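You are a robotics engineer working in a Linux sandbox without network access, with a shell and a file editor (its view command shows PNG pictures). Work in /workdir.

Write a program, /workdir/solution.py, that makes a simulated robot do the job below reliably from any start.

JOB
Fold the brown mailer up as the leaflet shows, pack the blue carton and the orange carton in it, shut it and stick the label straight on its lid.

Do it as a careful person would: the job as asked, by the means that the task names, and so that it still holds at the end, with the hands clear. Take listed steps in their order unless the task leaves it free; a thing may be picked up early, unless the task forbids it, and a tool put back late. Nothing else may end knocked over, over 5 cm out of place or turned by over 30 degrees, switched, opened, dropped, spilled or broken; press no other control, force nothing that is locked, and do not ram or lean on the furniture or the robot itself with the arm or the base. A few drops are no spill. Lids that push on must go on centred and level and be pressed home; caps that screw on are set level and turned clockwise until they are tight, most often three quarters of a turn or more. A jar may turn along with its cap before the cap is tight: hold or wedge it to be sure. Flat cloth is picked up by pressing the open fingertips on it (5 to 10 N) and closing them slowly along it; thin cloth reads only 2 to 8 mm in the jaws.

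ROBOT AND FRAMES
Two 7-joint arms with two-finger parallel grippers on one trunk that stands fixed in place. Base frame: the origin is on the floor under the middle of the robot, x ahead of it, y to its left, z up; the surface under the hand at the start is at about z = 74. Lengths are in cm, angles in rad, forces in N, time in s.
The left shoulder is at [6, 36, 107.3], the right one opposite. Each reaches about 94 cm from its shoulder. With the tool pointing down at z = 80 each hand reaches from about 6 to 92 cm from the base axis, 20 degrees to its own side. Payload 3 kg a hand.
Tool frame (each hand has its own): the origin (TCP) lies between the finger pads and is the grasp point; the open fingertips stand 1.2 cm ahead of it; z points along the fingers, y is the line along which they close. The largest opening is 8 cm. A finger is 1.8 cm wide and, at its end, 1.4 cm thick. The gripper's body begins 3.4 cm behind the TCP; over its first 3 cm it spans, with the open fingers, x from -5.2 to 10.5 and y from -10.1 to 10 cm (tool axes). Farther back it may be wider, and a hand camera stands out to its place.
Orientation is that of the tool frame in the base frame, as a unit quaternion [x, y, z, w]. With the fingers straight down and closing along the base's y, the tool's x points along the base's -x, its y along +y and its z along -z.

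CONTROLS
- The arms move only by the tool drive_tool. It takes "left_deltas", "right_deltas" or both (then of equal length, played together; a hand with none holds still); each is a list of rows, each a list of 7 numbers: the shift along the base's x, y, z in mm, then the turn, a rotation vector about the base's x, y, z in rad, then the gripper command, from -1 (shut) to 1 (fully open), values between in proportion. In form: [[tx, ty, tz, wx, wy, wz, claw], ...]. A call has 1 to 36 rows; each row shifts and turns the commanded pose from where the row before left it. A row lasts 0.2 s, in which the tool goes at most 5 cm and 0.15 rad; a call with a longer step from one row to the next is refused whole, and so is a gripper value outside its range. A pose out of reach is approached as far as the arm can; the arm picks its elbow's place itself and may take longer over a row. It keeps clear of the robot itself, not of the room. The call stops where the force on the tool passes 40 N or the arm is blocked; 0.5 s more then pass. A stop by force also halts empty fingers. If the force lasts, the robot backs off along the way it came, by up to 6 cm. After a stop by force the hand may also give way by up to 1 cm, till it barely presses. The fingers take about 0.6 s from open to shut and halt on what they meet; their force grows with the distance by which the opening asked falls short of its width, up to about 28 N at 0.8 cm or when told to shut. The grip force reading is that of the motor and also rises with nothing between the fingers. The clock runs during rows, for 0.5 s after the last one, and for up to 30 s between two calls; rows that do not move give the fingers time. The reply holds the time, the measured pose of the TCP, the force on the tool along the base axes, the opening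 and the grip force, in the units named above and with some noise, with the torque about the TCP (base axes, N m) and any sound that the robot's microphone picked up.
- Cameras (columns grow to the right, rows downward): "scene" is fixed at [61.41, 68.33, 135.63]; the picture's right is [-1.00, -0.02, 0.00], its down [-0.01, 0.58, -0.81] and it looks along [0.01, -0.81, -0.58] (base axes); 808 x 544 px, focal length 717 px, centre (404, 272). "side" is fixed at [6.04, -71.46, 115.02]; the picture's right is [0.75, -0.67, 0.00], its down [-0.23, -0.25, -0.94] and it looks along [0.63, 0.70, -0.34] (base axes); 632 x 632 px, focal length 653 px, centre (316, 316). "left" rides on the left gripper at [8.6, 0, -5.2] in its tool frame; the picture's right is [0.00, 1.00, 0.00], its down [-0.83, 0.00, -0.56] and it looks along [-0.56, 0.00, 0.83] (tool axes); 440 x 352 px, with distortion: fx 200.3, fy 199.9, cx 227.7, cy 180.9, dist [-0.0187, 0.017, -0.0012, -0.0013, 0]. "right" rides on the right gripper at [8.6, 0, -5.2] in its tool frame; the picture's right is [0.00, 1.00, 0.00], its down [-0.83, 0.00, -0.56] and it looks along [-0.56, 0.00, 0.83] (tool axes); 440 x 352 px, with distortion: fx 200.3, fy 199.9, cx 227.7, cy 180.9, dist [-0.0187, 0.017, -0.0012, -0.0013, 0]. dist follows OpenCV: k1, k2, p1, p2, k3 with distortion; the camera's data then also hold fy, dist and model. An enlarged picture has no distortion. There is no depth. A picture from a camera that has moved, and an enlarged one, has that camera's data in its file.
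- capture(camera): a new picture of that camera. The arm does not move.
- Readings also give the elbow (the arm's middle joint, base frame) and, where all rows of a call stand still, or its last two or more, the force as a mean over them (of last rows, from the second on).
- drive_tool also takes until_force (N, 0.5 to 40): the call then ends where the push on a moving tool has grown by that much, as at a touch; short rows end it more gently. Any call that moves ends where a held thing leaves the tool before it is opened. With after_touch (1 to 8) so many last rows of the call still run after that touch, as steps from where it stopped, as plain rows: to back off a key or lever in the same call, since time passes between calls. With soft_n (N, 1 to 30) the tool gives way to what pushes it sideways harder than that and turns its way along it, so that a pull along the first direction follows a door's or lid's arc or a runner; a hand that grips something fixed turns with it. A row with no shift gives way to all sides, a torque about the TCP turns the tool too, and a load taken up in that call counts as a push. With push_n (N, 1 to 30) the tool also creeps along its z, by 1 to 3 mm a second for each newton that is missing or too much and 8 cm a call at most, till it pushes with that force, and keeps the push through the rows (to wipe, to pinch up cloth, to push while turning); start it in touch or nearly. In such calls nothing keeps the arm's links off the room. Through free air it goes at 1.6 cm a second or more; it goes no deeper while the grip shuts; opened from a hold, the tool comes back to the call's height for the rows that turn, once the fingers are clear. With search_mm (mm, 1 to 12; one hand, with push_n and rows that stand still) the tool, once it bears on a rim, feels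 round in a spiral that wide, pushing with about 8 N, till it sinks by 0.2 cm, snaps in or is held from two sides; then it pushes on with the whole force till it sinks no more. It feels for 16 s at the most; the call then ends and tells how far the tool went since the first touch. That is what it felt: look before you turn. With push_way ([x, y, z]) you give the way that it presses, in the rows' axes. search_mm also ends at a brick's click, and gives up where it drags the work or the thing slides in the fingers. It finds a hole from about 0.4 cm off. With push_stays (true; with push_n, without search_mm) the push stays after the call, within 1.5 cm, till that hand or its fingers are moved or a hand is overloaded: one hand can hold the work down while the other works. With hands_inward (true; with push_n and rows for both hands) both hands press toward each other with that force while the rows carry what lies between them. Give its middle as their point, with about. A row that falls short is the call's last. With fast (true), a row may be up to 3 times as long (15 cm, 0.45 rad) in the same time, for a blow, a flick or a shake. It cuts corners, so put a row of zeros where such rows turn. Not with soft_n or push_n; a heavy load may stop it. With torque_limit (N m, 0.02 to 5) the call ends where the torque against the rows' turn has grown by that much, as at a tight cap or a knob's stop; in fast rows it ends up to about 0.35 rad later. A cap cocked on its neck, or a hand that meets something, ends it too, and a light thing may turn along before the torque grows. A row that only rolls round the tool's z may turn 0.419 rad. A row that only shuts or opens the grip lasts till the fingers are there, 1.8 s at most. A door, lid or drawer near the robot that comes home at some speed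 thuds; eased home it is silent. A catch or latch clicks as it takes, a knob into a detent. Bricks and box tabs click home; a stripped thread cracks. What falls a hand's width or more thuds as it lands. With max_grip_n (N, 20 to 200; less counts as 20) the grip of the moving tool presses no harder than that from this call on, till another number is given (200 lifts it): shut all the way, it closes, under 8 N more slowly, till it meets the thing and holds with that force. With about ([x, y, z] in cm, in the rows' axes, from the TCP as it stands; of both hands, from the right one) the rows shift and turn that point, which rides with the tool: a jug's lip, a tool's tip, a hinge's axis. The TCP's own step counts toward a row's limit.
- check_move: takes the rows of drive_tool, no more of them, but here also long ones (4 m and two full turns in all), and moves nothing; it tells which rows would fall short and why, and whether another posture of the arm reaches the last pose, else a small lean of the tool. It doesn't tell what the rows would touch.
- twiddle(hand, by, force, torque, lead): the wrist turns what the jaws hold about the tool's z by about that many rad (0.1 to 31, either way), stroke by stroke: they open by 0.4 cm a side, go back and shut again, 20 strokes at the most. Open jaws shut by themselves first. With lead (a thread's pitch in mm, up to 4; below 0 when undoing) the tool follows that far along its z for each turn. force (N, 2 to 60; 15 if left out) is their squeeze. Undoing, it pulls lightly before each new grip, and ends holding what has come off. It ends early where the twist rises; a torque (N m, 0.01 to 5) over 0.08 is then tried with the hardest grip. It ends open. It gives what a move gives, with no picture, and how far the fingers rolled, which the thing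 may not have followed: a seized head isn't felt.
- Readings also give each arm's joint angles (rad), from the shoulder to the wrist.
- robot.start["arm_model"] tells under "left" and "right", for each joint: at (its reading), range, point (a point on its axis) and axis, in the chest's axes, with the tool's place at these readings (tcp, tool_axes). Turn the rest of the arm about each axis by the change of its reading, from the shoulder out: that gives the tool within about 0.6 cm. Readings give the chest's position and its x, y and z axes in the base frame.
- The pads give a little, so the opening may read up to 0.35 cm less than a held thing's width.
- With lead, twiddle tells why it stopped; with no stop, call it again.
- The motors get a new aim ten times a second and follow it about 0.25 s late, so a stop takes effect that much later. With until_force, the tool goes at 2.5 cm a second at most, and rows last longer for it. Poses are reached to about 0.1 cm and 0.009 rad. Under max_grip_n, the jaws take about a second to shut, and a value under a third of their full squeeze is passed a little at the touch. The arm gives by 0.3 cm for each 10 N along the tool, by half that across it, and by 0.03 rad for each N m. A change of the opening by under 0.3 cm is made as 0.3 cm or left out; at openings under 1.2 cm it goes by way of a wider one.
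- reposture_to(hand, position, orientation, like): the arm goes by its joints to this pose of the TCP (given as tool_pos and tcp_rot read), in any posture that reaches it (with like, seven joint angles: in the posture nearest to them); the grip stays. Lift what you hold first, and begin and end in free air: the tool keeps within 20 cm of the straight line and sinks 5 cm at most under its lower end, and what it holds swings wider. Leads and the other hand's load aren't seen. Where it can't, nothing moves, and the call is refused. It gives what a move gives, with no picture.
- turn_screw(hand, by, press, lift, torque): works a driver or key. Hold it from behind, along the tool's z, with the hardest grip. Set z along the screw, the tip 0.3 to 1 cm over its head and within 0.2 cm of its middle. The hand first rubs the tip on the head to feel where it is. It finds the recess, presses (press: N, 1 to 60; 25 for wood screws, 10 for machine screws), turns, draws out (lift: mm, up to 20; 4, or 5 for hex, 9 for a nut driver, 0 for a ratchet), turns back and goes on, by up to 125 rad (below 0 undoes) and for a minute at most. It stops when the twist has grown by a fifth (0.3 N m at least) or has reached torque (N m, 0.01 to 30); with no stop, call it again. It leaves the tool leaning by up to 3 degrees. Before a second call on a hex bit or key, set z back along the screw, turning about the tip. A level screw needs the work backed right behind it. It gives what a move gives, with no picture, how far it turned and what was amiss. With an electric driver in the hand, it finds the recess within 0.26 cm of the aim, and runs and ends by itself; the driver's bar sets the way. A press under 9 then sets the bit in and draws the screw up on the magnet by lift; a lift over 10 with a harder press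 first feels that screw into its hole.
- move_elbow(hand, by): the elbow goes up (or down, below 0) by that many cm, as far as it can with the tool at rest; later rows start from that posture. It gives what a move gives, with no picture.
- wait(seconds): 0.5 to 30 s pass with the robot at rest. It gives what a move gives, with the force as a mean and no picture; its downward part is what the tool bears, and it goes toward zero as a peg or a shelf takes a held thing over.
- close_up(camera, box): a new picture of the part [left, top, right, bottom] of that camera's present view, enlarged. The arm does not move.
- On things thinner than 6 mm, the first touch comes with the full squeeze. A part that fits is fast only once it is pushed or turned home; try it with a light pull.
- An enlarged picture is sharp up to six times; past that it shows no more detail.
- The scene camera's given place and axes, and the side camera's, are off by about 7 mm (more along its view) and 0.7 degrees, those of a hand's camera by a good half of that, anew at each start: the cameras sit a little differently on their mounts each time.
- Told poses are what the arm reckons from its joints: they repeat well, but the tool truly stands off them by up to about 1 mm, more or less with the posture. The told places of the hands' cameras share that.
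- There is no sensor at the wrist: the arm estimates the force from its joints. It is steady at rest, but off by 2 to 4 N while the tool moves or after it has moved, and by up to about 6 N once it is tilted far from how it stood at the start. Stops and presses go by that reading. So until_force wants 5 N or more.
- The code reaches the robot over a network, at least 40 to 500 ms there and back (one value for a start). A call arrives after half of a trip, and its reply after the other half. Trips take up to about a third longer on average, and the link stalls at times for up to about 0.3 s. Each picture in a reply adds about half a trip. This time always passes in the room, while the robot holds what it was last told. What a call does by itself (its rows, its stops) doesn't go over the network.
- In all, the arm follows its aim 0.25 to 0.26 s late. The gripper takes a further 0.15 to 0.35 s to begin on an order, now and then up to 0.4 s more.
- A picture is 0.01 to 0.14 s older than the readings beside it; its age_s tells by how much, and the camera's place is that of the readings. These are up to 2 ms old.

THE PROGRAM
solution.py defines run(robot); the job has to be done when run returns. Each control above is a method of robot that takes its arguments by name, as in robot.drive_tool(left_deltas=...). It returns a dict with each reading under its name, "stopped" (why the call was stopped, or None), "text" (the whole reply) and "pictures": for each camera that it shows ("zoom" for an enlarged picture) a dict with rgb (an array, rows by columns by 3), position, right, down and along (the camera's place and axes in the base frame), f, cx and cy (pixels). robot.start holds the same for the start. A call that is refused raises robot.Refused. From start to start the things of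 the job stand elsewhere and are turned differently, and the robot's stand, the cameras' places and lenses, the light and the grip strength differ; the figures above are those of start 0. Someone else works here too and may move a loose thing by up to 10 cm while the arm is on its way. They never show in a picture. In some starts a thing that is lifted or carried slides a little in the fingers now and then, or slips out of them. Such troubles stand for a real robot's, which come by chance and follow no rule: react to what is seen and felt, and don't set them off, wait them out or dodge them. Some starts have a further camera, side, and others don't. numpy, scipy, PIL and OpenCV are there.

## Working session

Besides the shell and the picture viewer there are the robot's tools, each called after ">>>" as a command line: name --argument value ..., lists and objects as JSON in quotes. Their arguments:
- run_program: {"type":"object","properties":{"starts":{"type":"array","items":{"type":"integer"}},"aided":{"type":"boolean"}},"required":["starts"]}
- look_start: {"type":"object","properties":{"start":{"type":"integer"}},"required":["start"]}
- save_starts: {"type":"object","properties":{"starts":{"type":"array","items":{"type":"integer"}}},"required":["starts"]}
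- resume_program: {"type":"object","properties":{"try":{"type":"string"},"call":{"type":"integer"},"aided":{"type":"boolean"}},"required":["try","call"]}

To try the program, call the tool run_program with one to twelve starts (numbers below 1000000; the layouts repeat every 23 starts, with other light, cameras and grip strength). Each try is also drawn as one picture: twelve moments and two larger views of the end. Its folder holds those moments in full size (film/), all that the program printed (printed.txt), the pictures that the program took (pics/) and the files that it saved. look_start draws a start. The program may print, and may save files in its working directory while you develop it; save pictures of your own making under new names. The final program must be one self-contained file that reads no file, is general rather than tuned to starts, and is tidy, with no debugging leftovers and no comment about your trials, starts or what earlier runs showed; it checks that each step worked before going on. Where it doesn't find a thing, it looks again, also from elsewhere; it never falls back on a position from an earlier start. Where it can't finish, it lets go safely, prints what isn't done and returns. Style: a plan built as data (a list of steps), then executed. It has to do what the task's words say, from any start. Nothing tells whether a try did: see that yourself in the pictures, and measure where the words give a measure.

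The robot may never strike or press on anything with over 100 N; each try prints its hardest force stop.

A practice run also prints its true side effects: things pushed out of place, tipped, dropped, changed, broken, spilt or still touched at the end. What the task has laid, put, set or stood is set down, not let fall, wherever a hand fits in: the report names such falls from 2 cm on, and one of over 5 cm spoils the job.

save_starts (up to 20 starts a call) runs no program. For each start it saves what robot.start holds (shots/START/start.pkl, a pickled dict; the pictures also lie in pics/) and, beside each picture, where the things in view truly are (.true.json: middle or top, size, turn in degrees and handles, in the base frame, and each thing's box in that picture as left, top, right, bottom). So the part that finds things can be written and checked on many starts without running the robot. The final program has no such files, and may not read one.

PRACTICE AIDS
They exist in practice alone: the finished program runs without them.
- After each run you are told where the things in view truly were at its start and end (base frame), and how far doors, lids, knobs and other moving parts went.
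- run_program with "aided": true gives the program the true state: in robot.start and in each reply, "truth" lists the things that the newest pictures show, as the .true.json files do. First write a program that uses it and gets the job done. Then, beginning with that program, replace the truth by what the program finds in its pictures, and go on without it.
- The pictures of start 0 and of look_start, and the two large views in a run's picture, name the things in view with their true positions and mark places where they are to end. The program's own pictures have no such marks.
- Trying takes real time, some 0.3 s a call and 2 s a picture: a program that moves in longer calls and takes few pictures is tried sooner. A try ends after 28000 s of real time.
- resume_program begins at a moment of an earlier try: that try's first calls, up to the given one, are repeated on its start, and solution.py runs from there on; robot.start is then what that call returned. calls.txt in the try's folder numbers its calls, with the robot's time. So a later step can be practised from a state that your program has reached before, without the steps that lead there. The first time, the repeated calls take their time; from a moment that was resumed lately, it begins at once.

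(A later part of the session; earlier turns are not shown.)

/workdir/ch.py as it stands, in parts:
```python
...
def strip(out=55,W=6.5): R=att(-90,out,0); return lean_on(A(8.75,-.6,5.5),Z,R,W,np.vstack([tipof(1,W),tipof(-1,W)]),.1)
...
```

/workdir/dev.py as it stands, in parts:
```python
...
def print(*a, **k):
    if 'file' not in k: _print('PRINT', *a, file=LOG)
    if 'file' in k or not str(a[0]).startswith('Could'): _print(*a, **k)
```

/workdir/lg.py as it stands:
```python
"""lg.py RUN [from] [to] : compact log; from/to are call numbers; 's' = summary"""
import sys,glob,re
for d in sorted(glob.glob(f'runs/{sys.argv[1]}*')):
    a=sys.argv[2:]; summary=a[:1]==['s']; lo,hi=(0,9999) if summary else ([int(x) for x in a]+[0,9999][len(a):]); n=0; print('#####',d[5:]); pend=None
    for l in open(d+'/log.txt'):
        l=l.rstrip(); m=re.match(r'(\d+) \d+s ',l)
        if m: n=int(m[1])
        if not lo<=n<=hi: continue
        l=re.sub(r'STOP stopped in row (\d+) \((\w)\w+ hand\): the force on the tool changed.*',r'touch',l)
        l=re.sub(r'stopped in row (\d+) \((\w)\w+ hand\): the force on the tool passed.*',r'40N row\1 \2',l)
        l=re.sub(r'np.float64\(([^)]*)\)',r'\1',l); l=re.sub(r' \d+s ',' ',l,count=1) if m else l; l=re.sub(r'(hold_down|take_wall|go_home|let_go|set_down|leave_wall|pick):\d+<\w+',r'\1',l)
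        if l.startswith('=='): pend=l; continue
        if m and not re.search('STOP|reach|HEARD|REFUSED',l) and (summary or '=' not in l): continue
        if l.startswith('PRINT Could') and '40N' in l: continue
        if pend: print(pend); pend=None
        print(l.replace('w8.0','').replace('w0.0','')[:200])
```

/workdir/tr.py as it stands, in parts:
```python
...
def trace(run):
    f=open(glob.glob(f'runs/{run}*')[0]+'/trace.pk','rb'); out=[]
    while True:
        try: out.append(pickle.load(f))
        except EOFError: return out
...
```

```bash
cd /workdir && python3 lg.py 074_start132 290 400; python3 lg.py 074_start115 324 400
```

```text
##### 074_start132
296 take_wall:1370 R[0,-2,1]w0.3 Lfe=89 M=(57.4,5.8,0.2,-92) O=(57.8,3.2,1.4,88)
297 fold_wing:1373 L[0,0,3]w7.0 Lfe=90 B=(57.9,10.1,1.4,-92) O=(57.8,3.3,1.4,88)
298 fold_wing:1374 L[-3,2,0]w7.0 Lw=130 Rfe=89 M=(57.6,5.6,0.2,-93) B=(58.2,9.9,1.5,-94) O=(57.9,3.0,1.4,87)
299 fold_wing:1375 L[-1,1,3]w1.9 l=-3 Lbe=89 Lw=152 Rbe=89 Ro=89 M=(57.4,5.8,0.2,-93) B=(58.0,10.1,1.4,-93) O=(57.7,3.2,1.4,88)
300 fold_wing:1376 L[-2,-1,0]w7.1 Lfe=89 Lw=84 Ro=90
301 fold_wing:1382 L[-2,0,1]w7.1 Lo=89 Rbe=90
302 leave_wall:1383 R[1,0,0]w2.0 Lfe=90 Lo=90 Rfe=90 M=(57.4,5.8,0.1,-93)
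303 leave_wall:1383 R[0,0,0]w6.0 l=-2 Rw=-1 M=(56.5,5.7,0.1,-95) B=(57.3,9.9,1.4,-95) O=(56.8,3.1,1.4,86)
304 go_home:1096 L[0,0,1] R[0,0,1] Lbe=90
LOOK 592s err [1.  0.1 3. ] l=-2 Lw=84
== 15 fold the right wing (call 307)
310 take_wall:1370 L[-1,0,3]w2.0 B=(57.7,9.9,1.4,-95)
311 take_wall:1370 L[-2,0,3]w0.3 Lfe=89 M=(56.4,5.7,0.2,-95) O=(56.7,3.2,1.4,86)
312 fold_wing:1373 R[-1,-2,1]w7.0 M=(56.4,5.7,0.2,-95,t1) B=(57.7,9.9,1.5,-95,t1) O=(56.8,3.2,1.5,86,t1)
313 fold_wing:1374 R[0,-3,1]w7.0 fw=88 l=-6 Rw=130 M=(56.6,6.0,0.2,-93) B=(57.8,10.2,1.4,-93) O=(57.0,3.4,1.5,88)
314 fold_wing:1375 R[0,-2,1]w2.0 l=-4 Lbe=89 Lo=89 Rbe=89 Rw=151 M=(56.5,5.8,0.2,-94) B=(57.7,10.0,1.4,-94) O=(56.8,3.2,1.4,87)
315 fold_wing:1376 R[0,-1,0]w6.9 Ro=89 Rw=84 M=(56.4,5.7,0.2,-95) B=(57.7,9.9,1.4,-95) O=(56.8,3.2,1.4,86)
316 fold_wing:1380 R[6,-5,7]w6.9 fw=90 l=10 tf=11 Lfe=90 Lbe=90 Lo=90 M=(56.4,5.7,0.4,-95,t3) B=(57.6,9.9,1.7,-95,t3) O=(56.6,3.1,1.7,86,t3)
317 fold_wing:1381 R[0,-3,1]w6.9 bw=90 l=5 tf=2 M=(56.5,5.7,0.3,-95,t2) B=(57.7,9.9,1.6,-95,t2) O=(56.8,3.2,1.6,86,t2)
318 fold_wing:1382 R[1,-1,1]w6.9 bw=91 l=1 Lw=83 M=(56.4,5.7,0.3,-95,t1) B=(57.6,9.9,1.5,-95,t1) O=(56.7,3.1,1.5,86,t1)
319 leave_wall:1383 L[0,0,1]w1.9 M=(56.4,5.7,0.1,-95) B=(57.7,9.9,1.4,-95) O=(56.8,3.1,1.4,86)
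320 leave_wall:1383 L[0,0,0]w6.0 fw=89 l=0 tf=1 M=(55.5,5.9,0.1,-92) B=(56.7,10.1,1.4,-92) O=(56.0,3.4,1.4,89)
321 go_home:1096 L[-1,1,1] R[1,0,0] Rbe=90 Ro=90
LOOK 632s err [ 1.  -0.2 -3. ] tf=1 Rw=84
== 16 shut the lid (call 324)
325 shut_lid:1390 L[-1,-1,3] R[0,-2,3] bw=90
326 shut_lid:1392 L[0,-1,0] fw=90 l=12 tf=0 Lw=84 M=(55.5,5.9,0.1,-91) B=(57.5,10.0,1.4,-91) O=(57.3,3.4,1.4,88) STOP 40N row6 l
LOOK 654s err [ 0.  0. -1.] l=12
338 shut_lid:1392 L[-4,0,6] bw=89 l=70 tf=5 Lw=88 Rw=88 M=(56.2,5.9,2.8,-94,t29) B=(58.7,9.9,3.0,-94,t29) O=(58.3,3.3,3.0,86,t29)
339 shut_lid:1393 L[-1,-2,0] l=29 tf=0 Lw=84 Rw=84 M=(55.4,5.9,0.1,-94) B=(57.5,10.0,1.4,-94) O=(57.1,3.3,1.4,86)
340 shut_lid:1395 L[1,0,2]w6.5 l=32
341 shut_lid:1397 L[-1,-1,1]w6.5 R[2,0,1] bw=91 l=57 Lw=88 Rw=88 M=(55.3,5.9,0.1,-94) B=(57.4,10.0,1.4,-94) O=(57.0,3.3,1.4,86)
342 shut_lid:1398 L[2,0,3]w5.7 bw=92 l=88 tf=1 Lw=89 Rw=89 M=(55.3,5.9,0.2,-94) B=(57.3,10.0,1.4,-94) O=(56.9,3.3,1.4,86)
343 shut_lid:1400 L[0,0,3] bw=91 tf=3 M=(55.3,5.9,0.1,-94)
344 shut_lid:1401 L[-2,0,0] R[0,0,0] l=68 tf=2 Lw=88 Rw=88
345 shut_lid:1403 L[-2,0,10] l=88 tf=-1 Lw=89 Rw=89
346 go_home:1096 L[-1,-1,1] R[0,0,0] l=55 Lw=88 Rw=88
LOOK 690s err [0.2 0.  3. ] l=55 tf=-1 Lw=88 Rw=88
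GAVE UP shut the lid every try has failed
PRINT GAVE UP shut the lid every try has failed
##### 074_start115
330 take_wall:1370 R[0,-2,1]w0.2 M=(57.5,-8.1,0.2,-91,t1) B=(57.8,-4.1,1.5,89,t1) O=(57.8,-10.7,1.5,89,t1)
331 fold_wing:1373 L[0,3,-2]w7.0 O=(57.8,-10.8,1.5,89,t1)
332 fold_wing:1374 L[-1,3,-2]w7.0 fw=88 Lbe=89 Lw=128 Rfe=89 Rbe=89 M=(57.6,-8.4,0.2,-92) B=(58.0,-4.4,1.4,87) O=(57.9,-11.0,1.4,87)
333 fold_wing:1375 L[-2,4,-2]w1.9 l=-3 Lw=151 Ro=89 M=(57.5,-8.2,0.2,-92) B=(57.9,-4.2,1.4,88) O=(57.8,-10.9,1.4,88)
334 fold_wing:1376 L[1,2,-2]w7.0 Lfe=89 Lw=83 M=(57.5,-8.2,0.2,-91) B=(57.8,-4.2,1.4,88) O=(57.8,-10.8,1.4,88)
335 fold_wing:1382 L[0,3,-2]w7.0 Lo=89
336 leave_wall:1383 R[1,-2,0]w2.0 fw=89 Lfe=90 Lo=90 Rfe=90 Rbe=90 Ro=90 M=(57.5,-8.2,0.1,-91)
337 leave_wall:1383 R[1,-1,-2]w6.0 Rw=-1 M=(56.6,-8.3,0.1,-94) B=(57.2,-4.3,1.4,86) O=(57.0,-10.9,1.4,86)
338 go_home:1096 L[0,0,-1] R[-3,2,-1] Lbe=90
LOOK 651s err [0.9 0.2 3. ] l=-3 Lw=83
== 15 fold the right wing (call 342)
346 take_wall:1370 L[0,-2,1]w0.3 Lfe=89 Lo=89 Rfe=89 M=(56.6,-8.3,0.2,-94) O=(56.9,-10.9,1.4,86)
347 fold_wing:1373 R[-4,3,2]w7.0 l=-2 M=(56.6,-8.3,0.2,-94,t1) B=(57.2,-4.3,1.5,86,t1) O=(56.9,-11.0,1.5,86,t1)
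348 fold_wing:1374 R[-5,0,1]w7.0 fw=88 l=-6 Lo=90 Rw=128 M=(56.8,-8.0,0.2,-93) B=(57.3,-4.0,1.4,87) O=(57.2,-10.7,1.4,87)
349 fold_wing:1375 R[-6,1,0]w1.9 l=-2 Lbe=89 Lo=89 Rbe=89 Rw=152 M=(56.6,-8.2,0.2,-93) B=(57.2,-4.2,1.4,86) O=(57.0,-10.9,1.4,86)
350 fold_wing:1376 R[-3,5,1]w7.0 Rw=84 M=(56.6,-8.3,0.2,-94) B=(57.2,-4.3,1.4,86) O=(56.9,-11.0,1.4,86)
351 fold_wing:1380 R[2,0,8]w6.9 fw=90 bw=88 l=11 tf=14 Lfe=90 Lo=90 M=(56.5,-8.3,0.4,-94,t3) B=(57.1,-4.4,1.7,85,t3) O=(56.8,-11.0,1.7,85,t3)
352 fold_wing:1381 R[-6,3,1]w7.0 bw=90 l=6 tf=2 Lbe=90 M=(56.6,-8.3,0.3,-94,t2) B=(57.1,-4.3,1.6,86,t2) O=(56.9,-11.0,1.6,86,t2)
353 fold_wing:1382 R[-4,4,2]w7.0 bw=91 Rfe=90 M=(56.6,-8.3,0.3,-94,t1) B=(57.2,-4.3,1.5,86,t1) O=(56.9,-10.9,1.5,86,t1)
354 leave_wall:1383 L[0,-2,-1]w2.0 M=(56.6,-8.3,0.1,-94) B=(57.2,-4.3,1.4,86) O=(56.9,-10.9,1.4,86)
355 leave_wall:1383 L[2,-1,0]w6.0 l=0
356 go_home:1096 L[0,0,-2] R[-1,0,0] tf=1 Rbe=90
LOOK 694s err [0. 0. 0.] l=0 tf=1 Rw=84
== 16 shut the lid (call 360)
362 shut_lid:1392 L[0,-1,-2] bw=90 l=13 tf=14 M=(56.5,-8.3,0.1,-94) B=(58.6,-4.4,1.4,86) O=(58.1,-11.1,1.4,86) STOP 40N row7 l
LOOK 719s err [0.1 0.  0. ] l=13 tf=14
376 shut_lid:1392 L[-2,-1,4] l=26 tf=66 M=(56.6,-8.3,1.1,-94,t11) B=(59.0,-4.5,2.0,86,t11) O=(58.5,-11.1,2.0,86,t11)
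377 shut_lid:1393 L[1,-1,0] l=12 tf=31 M=(56.5,-8.3,0.1,-94) B=(58.6,-4.5,1.4,86) O=(58.1,-11.1,1.4,86)
378 shut_lid:1395 L[0,-1,1]  left hand out of reach, approached as far as the arm can: row 3 (row 3: the arm is stretched; short by 0.3 cm and 0.035 rad)
PRINT Could not shut the lid this time: a pose is out of reach.
LOOK 745s err [0. 0. 0.] l=12 tf=31
GAVE UP shut the lid every try has failed
PRINT GAVE UP shut the lid every try has failed
```

```bash
cd /workdir && ls runs/074_start132 | tr '\n' ' '; ls runs/074_start132/pics | wc -l; cat mon.py | head -30; cat t17.py | head -30; python3 t17.py 2>&1 | head -40
```

```text
calls.txt conf_031.pk conf_041.pk conf_052.pk conf_064.pk conf_079.pk conf_094.pk conf_109.pk conf_129.pk conf_151.pk conf_164.pk conf_183.pk conf_203.pk conf_232.pk conf_294.pk conf_309.pk film film.png log.txt look_014.pk look_029.pk look_039.pk look_050.pk look_061.pk look_076.pk look_092.pk look_107.pk look_127.pk look_149.pk look_162.pk look_181.pk look_201.pk look_230.pk look_259.pk look_276.pk look_292.pk look_307.pk look_324.pk look_336.pk look_349.pk pics printed.txt solution.py state_00.pk state_01.pk state_02.pk state_03.pk state_04.pk state_05.pk state_06.pk state_07.pk state_08.pk state_09.pk state_10.pk state_11.pk state_12.pk state_13.pk state_14.pk state_15.pk state_16.pk survey_010.pk trace.pk 196
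import sys,glob
from PIL import Image,ImageDraw
# mon.py run [from] [to] [cols] [width] [filter]
d=sorted(glob.glob(f'runs/{int(sys.argv[1]):03d}_*'))[0]
a=[int(x) for x in sys.argv[2:6]]+[0,9999,4,420][len(sys.argv[2:6]):]
flt=sys.argv[6] if len(sys.argv)>6 else ''
fs=[f for f in sorted(glob.glob(d+'/pics/*.png'),key=lambda f:int(f.split('/')[-1].split('_')[0])) if max(1,a[0])<=int(f.split('/')[-1].split('_')[0])<=a[1] and flt in f]
W=a[3]; ims=[]
for f in fs:
    im=Image.open(f).convert('RGB'); im=im.resize((W,int(W*im.height/im.width)),Image.LANCZOS); ImageDraw.Draw(im).text((3,3),f.split('/')[-1][:-4],fill=(255,0,255)); ims.append(im)
H=max(i.height for i in ims); C=a[2]
M=Image.new('RGB',(W*min(C,len(ims)),H*((len(ims)+C-1)//C)))
for i,im in enumerate(ims): M.paste(im,((i%C)*W,(i//C)*H))
M.save('v/a.png'); print(M.size,len(ims))
from dry import *
for n in range(23):
    T=LAY[n]; lab=st(T['label']); ft=feeder_top(lab)[0][:4,:2]; m=st(T['brown mailer'])
    print(n,'edge',EDGE[n],ENDS[n],f"M({m['x']:.0f},{m['y']:.0f},{m['yaw']:.0f})",*[f"({c['x']:.0f},{c['y']:.0f})r{np.linalg.norm(vec(c['x'],c['y'])-shoulder('right')):.0f}" for c in (st(T[k+' carton']) for k in CARTON_SLOTS)],f"L({lab['x']:.0f},{lab['y']:.0f},{lab['yaw']:.0f})r{np.linalg.norm(vec(lab['x'],lab['y'])-shoulder('left')):.0f} feeder x>{ft[:,0].min():.0f} y>{ft[:,1].min():.0f}")
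0 edge 44 (-54, 35) M(59,-3,-157) (62,-42)r56 (52,-36)r46 L(69,24,-77)r64 feeder x>67 y>18
1 edge 39 (-41, 44) M(58,6,-61) (61,-22)r57 (74,-24)r69 L(70,34,-70)r64 feeder x>67 y>28
2 edge 43 (-46, 40) M(59,-1,-84) (78,-18)r74 (59,-36)r53 L(64,31,-115)r58 feeder x>60 y>21
3 edge 44 (-41, 45) M(64,0,61) (71,-19)r67 (74,-33)r69 L(79,36,-124)r73 feeder x>75 y>25
4 edge 39 (-51, 35) M(64,-4,173) (72,-37)r66 (56,-39)r50 L(74,20,-61)r70 feeder x>70 y>14
5 edge 44 (-55, 30) M(62,-19,-90) (88,-41)r82 (70,-45)r65 L(60,15,-105)r58 feeder x>57 y>6
6 edge 49 (-50, 35) M(65,-11,-123) (91,-36)r85 (68,-38)r62 L(71,22,-62)r67 feeder x>67 y>16
7 edge 43 (-51, 34) M(57,-19,-47) (77,-36)r71 (78,-45)r72 L(80,21,-65)r75 feeder x>76 y>15
8 edge 49 (-41, 45) M(68,-12,-3) (68,-36)r62 (58,-34)r52 L(73,34,-109)r67 feeder x>69 y>25
9 edge 44 (-55, 32) M(67,-22,40) (62,-47)r57 (78,-41)r72 L(69,10,-121)r68 feeder x>65 y>-1
10 edge 49 (-41, 45) M(65,1,53) (62,-26)r57 (76,-23)r71 L(85,29,-62)r80 feeder x>81 y>23
11 edge 44 (-55, 35) M(61,6,175) (70,-30)r64 (69,-42)r63 L(72,24,-99)r67 feeder x>69 y>17
12 edge 44 (-55, 30) M(63,-9,-123) (64,-46)r59 (82,-34)r76 L(72,16,-84)r69 feeder x>70 y>9
13 edge 44 (-56, 30) M(66,-10,118) (54,-38)r48 (70,-42)r64 L(72,21,-89)r67 feeder x>70 y>15
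14 edge 49 (-46, 39) M(67,3,152) (72,-27)r67 (57,-29)r51 L(68,27,-58)r63 feeder x>64 y>21
15 edge 39 (-40, 45) M(61,12,-163) (49,-24)r44 (60,-29)r55 L(52,33,-68)r46 feeder x>48 y>27
16 edge 39 (-45, 39) M(60,-11,34) (71,-27)r66 (53,-33)r47 L(50,24,-70)r46 feeder x>47 y>18
17 edge 49 (-48, 39) M(67,11,-148) (59,-31)r53 (59,-13)r58 L(76,32,-88)r71 feeder x>75 y>26
18 edge 54 (-37, 48) M(68,5,158) (68,-27)r62 (83,-19)r79 L(88,42,-114)r82 feeder x>84 y>32
19 edge 39 (-54, 35) M(58,-19,-23) (52,-38)r46 (77,-38)r71 L(50,10,-65)r51 feeder x>46 y>4
20 edge 44 (-46, 40) M(65,11,-172) (64,-40)r59 (70,-29)r64 L(60,32,-106)r54 feeder x>57 y>23
21 edge 49 (-52, 34) M(64,-28,-18) (66,-45)r61 (78,-45)r73 L(72,24,-76)r67 feeder x>69 y>18
22 edge 44 (-41, 41) M(68,-7,44) (75,-34)r69 (55,-31)r49 L(77,30,-93)r72 feeder x>76 y>24
```

```bash
cd /workdir && awk '$1>=294 && $1<=312' runs/074_start115/log.txt | cut -c1-170; echo; awk '$1>=28 && $1<=45' runs/074_start121/log.txt | cut -c1-170
```

```text
295 572s pick:1110<pack:1156 R[-2,-1,0]w8.0 
297 575s pick:1118<pack:1156 R[-1,0,0]w7.0 O=(50.9,-42.1,1.1,180)
298 576s pick:1119<pack:1156 R[0,0,0]w3.8 O=(51.0,-44.9,1.1,179)
299 577s pick:1120<pack:1156 R[0,-1,-3]w3.8 
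300 579s let_go:1023 R[1,-1,-3]w5.3 
301 581s let_go:1024 R[2,-1,-3]w5.3 
302 583s go_home:1011<look:1096 L[1,-1,0]w8.0 R[-2,0,-1]w8.0 
303 584s go_home:1014<look:1096 L[1,-1,0]w8.0 
307 588s pick:1110<pack:1156 R[0,-2,1]w8.0 
309 590s pick:1110<pack:1156 R[-1,0,0]w8.0 
311 592s pick:1118<pack:1156 R[0,-1,1]w7.0 
312 594s pick:1119<pack:1156 R[0,-1,2]w4.5 

29 39s pick:1110<park:1141 R[0,0,0]w8.0 
31 41s pick:1118<park:1141 R[0,-1,0]w7.0 O=(72.0,-43.6,1.1,37)
32 43s pick:1119<park:1141 R[0,-1,0]w3.8 
33 44s pick:1120<park:1141 R[-2,-1,-2]w3.8 
34 46s let_go:1023 R[-2,-1,-2]w5.3 
35 48s let_go:1024 R[-2,-1,-1]w5.3 
36 50s go_home:1011<look:1096 L[0,2,-1]w8.0 R[2,0,1]w8.0 
40 53s pick:1110<park:1141 R[1,0,0]w8.0 
42 55s pick:1110<park:1141 R[0,-1,1]w8.0 
44 58s pick:1118<park:1141 R[-1,-1,-1]w7.0 
45 60s pick:1119<park:1141 R[-1,-1,0]w4.5 O=(72.1,-43.6,1.1,37)
```

```bash
cd /workdir && python3 lg.py 074_start132 28 92 | cut -c1-150
```

```text
##### 074_start132
35 slide:1195 L[-2,0,4] M=(64.7,9.6,0.2,-151)
LOOK 52s err [-2.3  -1.67  3.  ]
45 slide:1195 L[-4,1,7] M=(62.1,8.6,0.2,-154)
LOOK 68s err [-2.06 -1.93  3.  ]
56 slide:1195 L[-1,-4,4] M=(60.9,6.1,0.2,-153)
57 go_home:1096 L[0,-1,0] R[0,0,2] M=(60.9,6.1,0.2,-152)
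LOOK 86s err [-0.93 -2.57 -2.  ]
70 slide:1195 L[1,-1,0] R[-3,1,5] M=(59.8,10.5,0.2,-131)
LOOK 113s err [-3.65 -4.5  41.  ]
81 slide:1190 L[0,-1,1]w1.0  STOP 40N row4 l
87 slide:1195 L[0,0,0] R[0,0,1] M=(56.7,5.9,0.2,-92)
LOOK 134s err [-0.55  0.1   2.  ]
```

```bash
cd /workdir && for r in 115 121; do grep -oE "^[0-9]+ [0-9]+s [a-z_]+.*O=\([^)]*\)" runs/074_start$r/log.txt | sed -E 's/ [LR]\[.* O=/ O=/' | head -9 | cut -c1-100; echo; done; grep -c . runs/074_start115/printed.txt; python3 - <<'E'
import glob,re
for d in sorted(glob.glob('runs/074*')):
    print(d, [l.strip()[:160] for l in open(d+'/calls.txt') if re.search('someone|moved|slip',l,re.I)][:3])
E
```

```text
1 0s survey:1060 M=(59.4,-3.4,0.1,-157) B=(61.6,-42.1,1.1,76) O=(51.9,-35.4,1.1,75)
18 24s pick:1119<park:1141 O=(51.9,-35.7,1.1,75)
19 24s pick:1120<park:1141 O=(51.8,-35.7,3.1,75)
20 28s park:1146 O=(50.5,-35.5,4.6,180)
21 29s set_down:1130<park:1149 O=(50.5,-35.5,2.3,180)
22 31s set_down:1131<park:1149 O=(50.6,-35.5,1.1,180)
297 575s pick:1118<pack:1156 O=(50.9,-42.1,1.1,180)
298 576s pick:1119<pack:1156 O=(51.0,-44.9,1.1,179)
313 595s pick:1120<pack:1156 O=(51.1,-44.9,3.1,179)

1 0s survey:1060 M=(64.8,-10.6,0.1,-123) B=(91.1,-35.6,1.1,12) O=(68.2,-38.1,1.1,36)
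31 41s pick:1118<park:1141 O=(72.0,-43.6,1.1,37)
45 60s pick:1119<park:1141 O=(72.1,-43.6,1.1,37)
46 61s pick:1120<park:1141 O=(72.0,-43.6,3.0,37)
47 63s park:1146 O=(72.0,-43.3,4.6,0)
48 64s set_down:1130<park:1149 O=(72.0,-43.3,2.3,0)
49 66s set_down:1131<park:1149 O=(72.0,-43.4,1.1,0)
50 67s set_down:1133<park:1149 O=(72.0,-43.4,1.1,-1)

1
runs/074_start115 []
runs/074_start120 []
runs/074_start121 []
runs/074_start124 []
runs/074_start130 []
runs/074_start132 []
runs/074_start133 []
runs/074_start134 []
```

```bash
cd /workdir && python3 - <<'E'
import pickle,glob,numpy as np
np.set_printoptions(precision=2,suppress=True,linewidth=200)
def load(d):
    f=open(d+'/trace.pk','rb'); out=[]
    while True:
        try: out.append(pickle.load(f))
        except EOFError: return out
for d in ['runs/074_start130','runs/074_start132']:
    T=load(d); print(d)
    for a,b in zip(T,T[1:]):
        if 'like' in b['kw']:
            h=b['kw']['hand']; print(b['n'],h[0],np.array(a['r'][h+'_joint angles']),'->',np.array(b['r'][h+'_joint angles']),'like',np.array(b['kw']['like'])[[0,6]],'elb',np.array(b['r'][h+'_elbow']))
E
grep -n "move_elbow" *.py | head -5
```

```text
runs/074_start130
53 l [ 2.19 -0.71 -1.92  2.09 -0.47  0.76 -1.08] -> [-0.08  0.29  0.3   2.09  0.39  0.74 -1.66] like [ 0.27 -1.3 ] elb [ 22.6   34.88 135.4 ]
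54 r [-0.46  0.29  0.54  2.13  0.29  0.76 -1.72] -> [-0.24  0.26  0.32  2.12  0.38  0.78 -1.78] like [ 0.14 -1.43] elb [ 21.89 -37.2  135.79]
65 l [-0.12  0.27  0.3   2.11  0.39  0.74 -1.68] -> [-0.12  0.27  0.3   2.11  0.39  0.74 -1.68] like [ 0.24 -1.33] elb [ 22.31  35.39 135.59]
66 r [-0.22  0.26  0.33  2.12  0.38  0.77 -1.75] -> [-0.22  0.26  0.33  2.12  0.38  0.77 -1.75] like [ 0.17 -1.4 ] elb [ 21.98 -36.81 135.79]
80 l [ 1.    0.41 -0.85  2.05  0.85  0.93 -1.94] -> [-0.08  0.29  0.3   2.09  0.38  0.73 -1.65] like [ 0.27 -1.3 ] elb [ 22.71  34.88 135.39]
81 r [-0.6   0.31  0.69  2.13  0.22  0.75 -1.67] -> [-0.24  0.26  0.32  2.13  0.39  0.78 -1.78] like [ 0.14 -1.43] elb [ 21.81 -37.31 135.78]
99 r [-0.48  0.29  0.56  2.13  0.28  0.76 -1.71] -> [-0.25  0.26  0.33  2.13  0.38  0.78 -1.77] like [ 0.14 -1.43] elb [ 21.78 -37.31 135.81]
117 l [-0.17  0.29  0.4   2.1   0.34  0.73 -1.62] -> [-0.12  0.29  0.34  2.1   0.37  0.73 -1.64] like [ 0.27 -1.3 ] elb [ 22.61  35.21 135.4 ]
118 r [-0.33  0.27  0.41  2.13  0.34  0.77 -1.75] -> [-0.26  0.26  0.34  2.13  0.37  0.78 -1.77] like [ 0.14 -1.43] elb [ 21.89 -37.39 135.8 ]
134 l [-0.62  0.41  0.87  2.11  0.05  0.68 -1.43] -> [-0.09  0.29  0.31  2.09  0.38  0.73 -1.64] like [ 0.28 -1.3 ] elb [ 22.7   34.91 135.32]
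135 r [-0.28  0.26  0.35  2.12  0.38  0.79 -1.78] -> [-0.28  0.26  0.35  2.12  0.38  0.79 -1.78] like [ 0.14 -1.44] elb [ 21.8  -37.61 135.79]
155 r [-0.27  0.26  0.35  2.12  0.37  0.79 -1.78] -> [-0.27  0.26  0.35  2.12  0.37  0.79 -1.77] like [ 0.14 -1.43] elb [ 21.82 -37.51 135.8 ]
177 r [-0.27  0.26  0.35  2.13  0.38  0.77 -1.77] -> [-0.27  0.26  0.35  2.13  0.38  0.77 -1.77] like [ 0.15 -1.43] elb [ 21.8  -37.39 135.81]
190 r [-0.69  0.34  0.78  2.13  0.16  0.75 -1.63] -> [-0.25  0.27  0.32  2.12  0.38  0.79 -1.78] like [ 0.14 -1.44] elb [ 21.99 -37.29 135.7 ]
runs/074_start132
26 r [-0.05  0.29  0.3   2.09  0.39  0.73 -1.62] -> [-0.05  0.29  0.3   2.09  0.39  0.73 -1.62] like [ 0.3  -1.27] elb [ 22.81 -34.39 135.3 ]
47 l [-0.19  0.27  0.32  2.12  0.38  0.76 -1.73] -> [-0.19  0.27  0.32  2.12  0.38  0.76 -1.73] like [ 0.19 -1.38] elb [ 22.09  36.5  135.71]
58 l [-0.2   0.29  0.39  2.11  0.36  0.74 -1.67] -> [-0.1   0.28  0.28  2.1   0.41  0.75 -1.7 ] like [ 0.24 -1.33] elb [ 22.4   35.28 135.49]
72 l [ 0.37  0.27 -0.35  2.1   0.59  0.87 -1.96] -> [-0.26  0.26  0.3   2.12  0.39  0.81 -1.82] like [ 0.1  -1.47] elb [ 21.8   37.71 135.8 ]
73 r [-0.29  0.33  0.56  2.09  0.26  0.7  -1.54] -> [-0.05  0.29  0.31  2.09  0.38  0.72 -1.62] like [ 0.31 -1.27] elb [ 22.8  -34.41 135.31]
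89 r [-0.22  0.31  0.48  2.09  0.3   0.71 -1.55] -> [-0.05  0.29  0.31  2.09  0.38  0.72 -1.61] like [ 0.31 -1.26] elb [ 22.8  -34.4  135.29]
124 r [-0.07  0.29  0.32  2.09  0.39  0.72 -1.62] -> [-0.07  0.29  0.32  2.09  0.39  0.72 -1.62] like [ 0.3  -1.27] elb [ 22.78 -34.6  135.29]
146 r [-0.13  0.3   0.39  2.09  0.35  0.7  -1.6 ] -> [-0.07  0.3   0.33  2.09  0.38  0.71 -1.62] like [ 0.31 -1.27] elb [ 22.9  -34.5  135.19]
159 r [-0.14  0.31  0.4   2.09  0.33  0.72 -1.59] -> [-0.05  0.3   0.3   2.08  0.37  0.73 -1.61] like [ 0.31 -1.27] elb [ 22.89 -34.41 135.2 ]
178 r [ 0.65  0.31 -0.43  2.07  0.66  0.82 -1.8 ] -> [-0.08  0.29  0.33  2.09  0.37  0.73 -1.61] like [ 0.3  -1.27] elb [ 22.69 -34.7  135.29]
197 l [ 0.42  0.27 -0.41  2.1   0.6   0.87 -1.95] -> [-0.27  0.26  0.31  2.12  0.38  0.8  -1.8 ] like [ 0.1  -1.46] elb [ 21.8   37.79 135.82]
198 r [-0.13  0.3   0.38  2.08  0.35  0.72 -1.59] -> [-0.08  0.3   0.34  2.08  0.37  0.72 -1.61] like [ 0.31 -1.27] elb [ 23.01 -34.6  135.2 ]
227 r [-0.11  0.3   0.37  2.09  0.36  0.72 -1.6 ] -> [-0.11  0.3   0.37  2.09  0.36  0.72 -1.6 ] like [ 0.3  -1.26] elb [ 22.91 -34.9  135.2 ]
256 r [-0.06  0.3   0.31  2.1   0.37  0.7  -1.61] -> [-0.06  0.3   0.31  2.1   0.37  0.7  -1.61] like [ 0.3  -1.27] elb [ 22.89 -34.51 135.2 ]
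```

```bash
cd /workdir && cat t21.py && cat dry.py | head -70
```

```text
"""planner test: sites, parking, cages"""
from dry import *
from PIL import Image
for K in AR.KN.values(): K.ik=lambda p,R,q,n=0:(q,0)
ims=[]
for n in (map(int,sys.argv[1:]) if sys.argv[1:] else range(23)):
    r,j,c=dry(n,upto=4); b=((swept(EDGE_SWEEP,j.site)|swept(BENCH_SWEEP,j.site,j.bench))&j.obstacles).sum()
    print(n,f"site {j.site['x']:.0f},{j.site['y']} bench {j.bench['x']:.0f} t={r.t:.0f}",[c.get(k,0) for k in('move the blue carton aside','move the orange carton aside',"slide the mailer to the table's edge")],'blocked',b,[(round(k['x']),round(k['y'])) for k in j.cartons.values()])
    im=np.full(GRID.shape[:2]+(3,),255,np.uint8); im[j.table]=(170,230,190); im[j.keep_out&j.table]=(230,230,150); im[footprint(mailer_solids(j.box))]=(200,170,120)
    im[footprint(mailer_solids(st(LAY[n]['brown mailer'])))]//=2; im[j.obstacles]=(0,0,0)
    for k,col in(('blue',(0,0,255)),('orange',(255,100,0))): im[footprint(block(*CARTON)(j.cartons[k]))]=col; im[footprint(block(1.5,1.5,1)(st(LAY[n][k+' carton'])))]=col
    im=np.ascontiguousarray(im[::-1,::-1]); cv2.putText(im,str(n),(3,15),0,.5,(0,0,0)); ims.append(im)
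ims+=[ims[0]*0]*(-len(ims)%4); Image.fromarray(np.vstack([np.hstack(ims[i:i+4]) for i in range(0,len(ims),4)])).save('v/a.png')
"""offline dry run: kinematics + clearances"""
import sys,pickle,glob
for f in sorted(glob.glob('src/p*.py')): exec(compile(open(f).read(),f,'exec'))
import arms as AR, geom
np.set_printoptions(precision=2,suppress=True,linewidth=200)
LAY=pickle.load(open('v/layouts.pkl','rb'))
EDGE=[44,39,43,44,39,44,49,43,49,44,49,44,44,44,49,39,39,49,54,39,44,49,44]
ENDS=[(-54,35),(-41,44),(-46,40),(-41,45),(-51,35),(-55,30),(-50,35),(-51,34),(-41,45),(-55,32),(-41,45),(-55,35),(-55,30),(-56,30),(-46,39),(-40,45),(-45,39),(-48,39),(-37,48),(-54,35),(-46,40),(-52,34),(-41,41)]
SHORT={'front':'fw','back':'bw','lid':'l','tuck':'tf'}
for sd in HANDS:
    for k,v in {'front ear':'fe','back ear':'be','outer':'ow','top':'wt','inner':'iw','wing':'lw'}.items(): SHORT[f'{sd} {k}']=sd[0]+v
class Fake:
    class Refused(Exception): pass
    def __init__(s,n):
        S=pickle.load(open(f'shots/{n}/start.pkl','rb')); s.t=0; s.log=[]; s.step=''; s.tag=''
        s.p={h:Pose(vec(*S[h+'_tool_pos']),Rotation.from_quat(S[h+'_tcp_rot']),8) for h in HANDS}; s.q={h:vec(*S[h+'_joint angles']) for h in HANDS}; s.start=s.read()
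    def read(s):
        r=dict(stopped=None,text='',t=s.t)
        for h in HANDS: r.update({h+'_tool_pos':s.p[h].at,h+'_tcp_rot':s.p[h].rot.as_quat(),h+'_grip_width':s.p[h].gap,h+'_joint angles':s.q[h]})
        return r
    def drive_tool(s,**kw):
        rows={h:kw[h+'_deltas'] for h in HANDS if h+'_deltas' in kw}
        f=sys._getframe()
        while f.f_back and not(f.f_code.co_filename.endswith('p8.py') and f.f_code.co_name!='move'): f=f.f_back
        for i in range(len(next(iter(rows.values())))):
            err={}
            for h in rows:
                r=vec(*rows[h][i]); assert np.linalg.norm(r[:3])<=50 and np.linalg.norm(r[3:6])<=.15,r
                s.p[h]=Pose(s.p[h].at+r[:3]/10,Rotation.from_rotvec(r[3:6])*s.p[h].rot,r[6]*4+4); s.q[h],err[h]=AR.KN[h].ik(s.p[h].at,s.p[h].rot,s.q[h],n=12)
            s.t+=.2; s.log.append(dict(step=s.step,line=f.f_lineno,p=dict(s.p),q=dict(s.q),err=err,box=dict(s.job.box or {}),pre=s.pre))
        s.t+=.8; return s.read()
    def wait(s,seconds): s.t+=seconds; return s.read()
    def reposture_to(s,hand,position,orientation,like): s.q[hand],e=AR.KN[hand].ik(s.p[hand].at,s.p[hand].rot,like); s.t+=3; return s.read()
def st(t,z=74): return dict(x=t['centre'][0],y=t['centre'][1],z=z,yaw=t['yaw'])
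class Dry(Job):
    def survey(s):
        n=s.n; T=LAY[n]; s.box=st(T['brown mailer']); s.cartons={c:st(T[c+' carton']) for c in CARTON_SLOTS}; s.label=st(T['label'],81.5); s.edge=EDGE[n]
        s.table=(GRID[...,0]>s.edge)&(GRID[...,1]>ENDS[n][0])&(GRID[...,1]<ENDS[n][1])
        S=pickle.load(open(f'shots/{n}/start.pkl','rb')); v=[View(c,p) for c,p in S['pictures'].items()]
        near=footprint(mailer_solids(s.box)+[block(*CARTON)(c)[0] for c in s.cartons.values()])
        s.leaf=ndimage.binary_opening(s.table&(from_above(v,'table',74)==0)&(room_left(near)>2)&(GRID[...,0]>s.edge+36)&(from_above(v[:1],'white',74)>0),iterations=1)
        s.obstacles=s.leaf|footprint(block(*LABEL,0)(s.label)+feeder_top(s.label))
        s.site,s.bench,s.keep_out=choose_sites(s.box,s.edge,s.table,s.obstacles,s.cartons)
        if s.force: s.site.update(y=s.force[1]); s.bench.update(x=s.force[0],y=s.force[1])
        s.packed=set(); s.stuck=False
    def look(s): s.go_home()
    def capture(s,c): return None
    def is_packed(s,c): return c in s.packed
    def pack(s,c): Job.pack(s,c); s.packed.add(c)
    def label_is_on(s): return s.stuck
    def stick_label(s): Job.stick_label(s); s.stuck=True
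    def check_carton_held(s): pass
    def confirm(s,*h): pass
    def press_side(s,h): Job.press_side(s,h); s.arms.clicks+=1
    def shut_lid(s): s.box['lid']=-2; Job.shut_lid(s)
def dry(n,force=None,upto=99):
    r=Fake(n); j=r.job=Dry(r); j.n=n; j.force=force
    G=globals(); G['find_carton']=lambda v,c,z,w:j.cartons[c]; G['find_label']=lambda *a:j.label; G['fit_label']=lambda v,f,s,sp:(s,1)
    pose=j.arms.pose; j.arms.pose=lambda h:(lambda p:p.opened(.3) if p.gap<.01 else p)(pose(h))
    def feel(h,goal,speed=1.5): j.arms.move({h:[goal.shifted(z=1.5 if r.step.startswith(('slide','fold the back')) and goal.gap==0 else .7)]},speed)
    j.arms.feel=feel; count={}
    for s in make_plan(j)[:upto]:
        r.step=s.title
        for k in range(s.tries):
            if s.done(): break
            r.pre=dict(j.box or {}); count[s.title]=k+1
            try: s.action()
            except Trouble as e: print('   TROUBLE',s.title,e); return r,j,count
            j.look()
    return r,j,count
```

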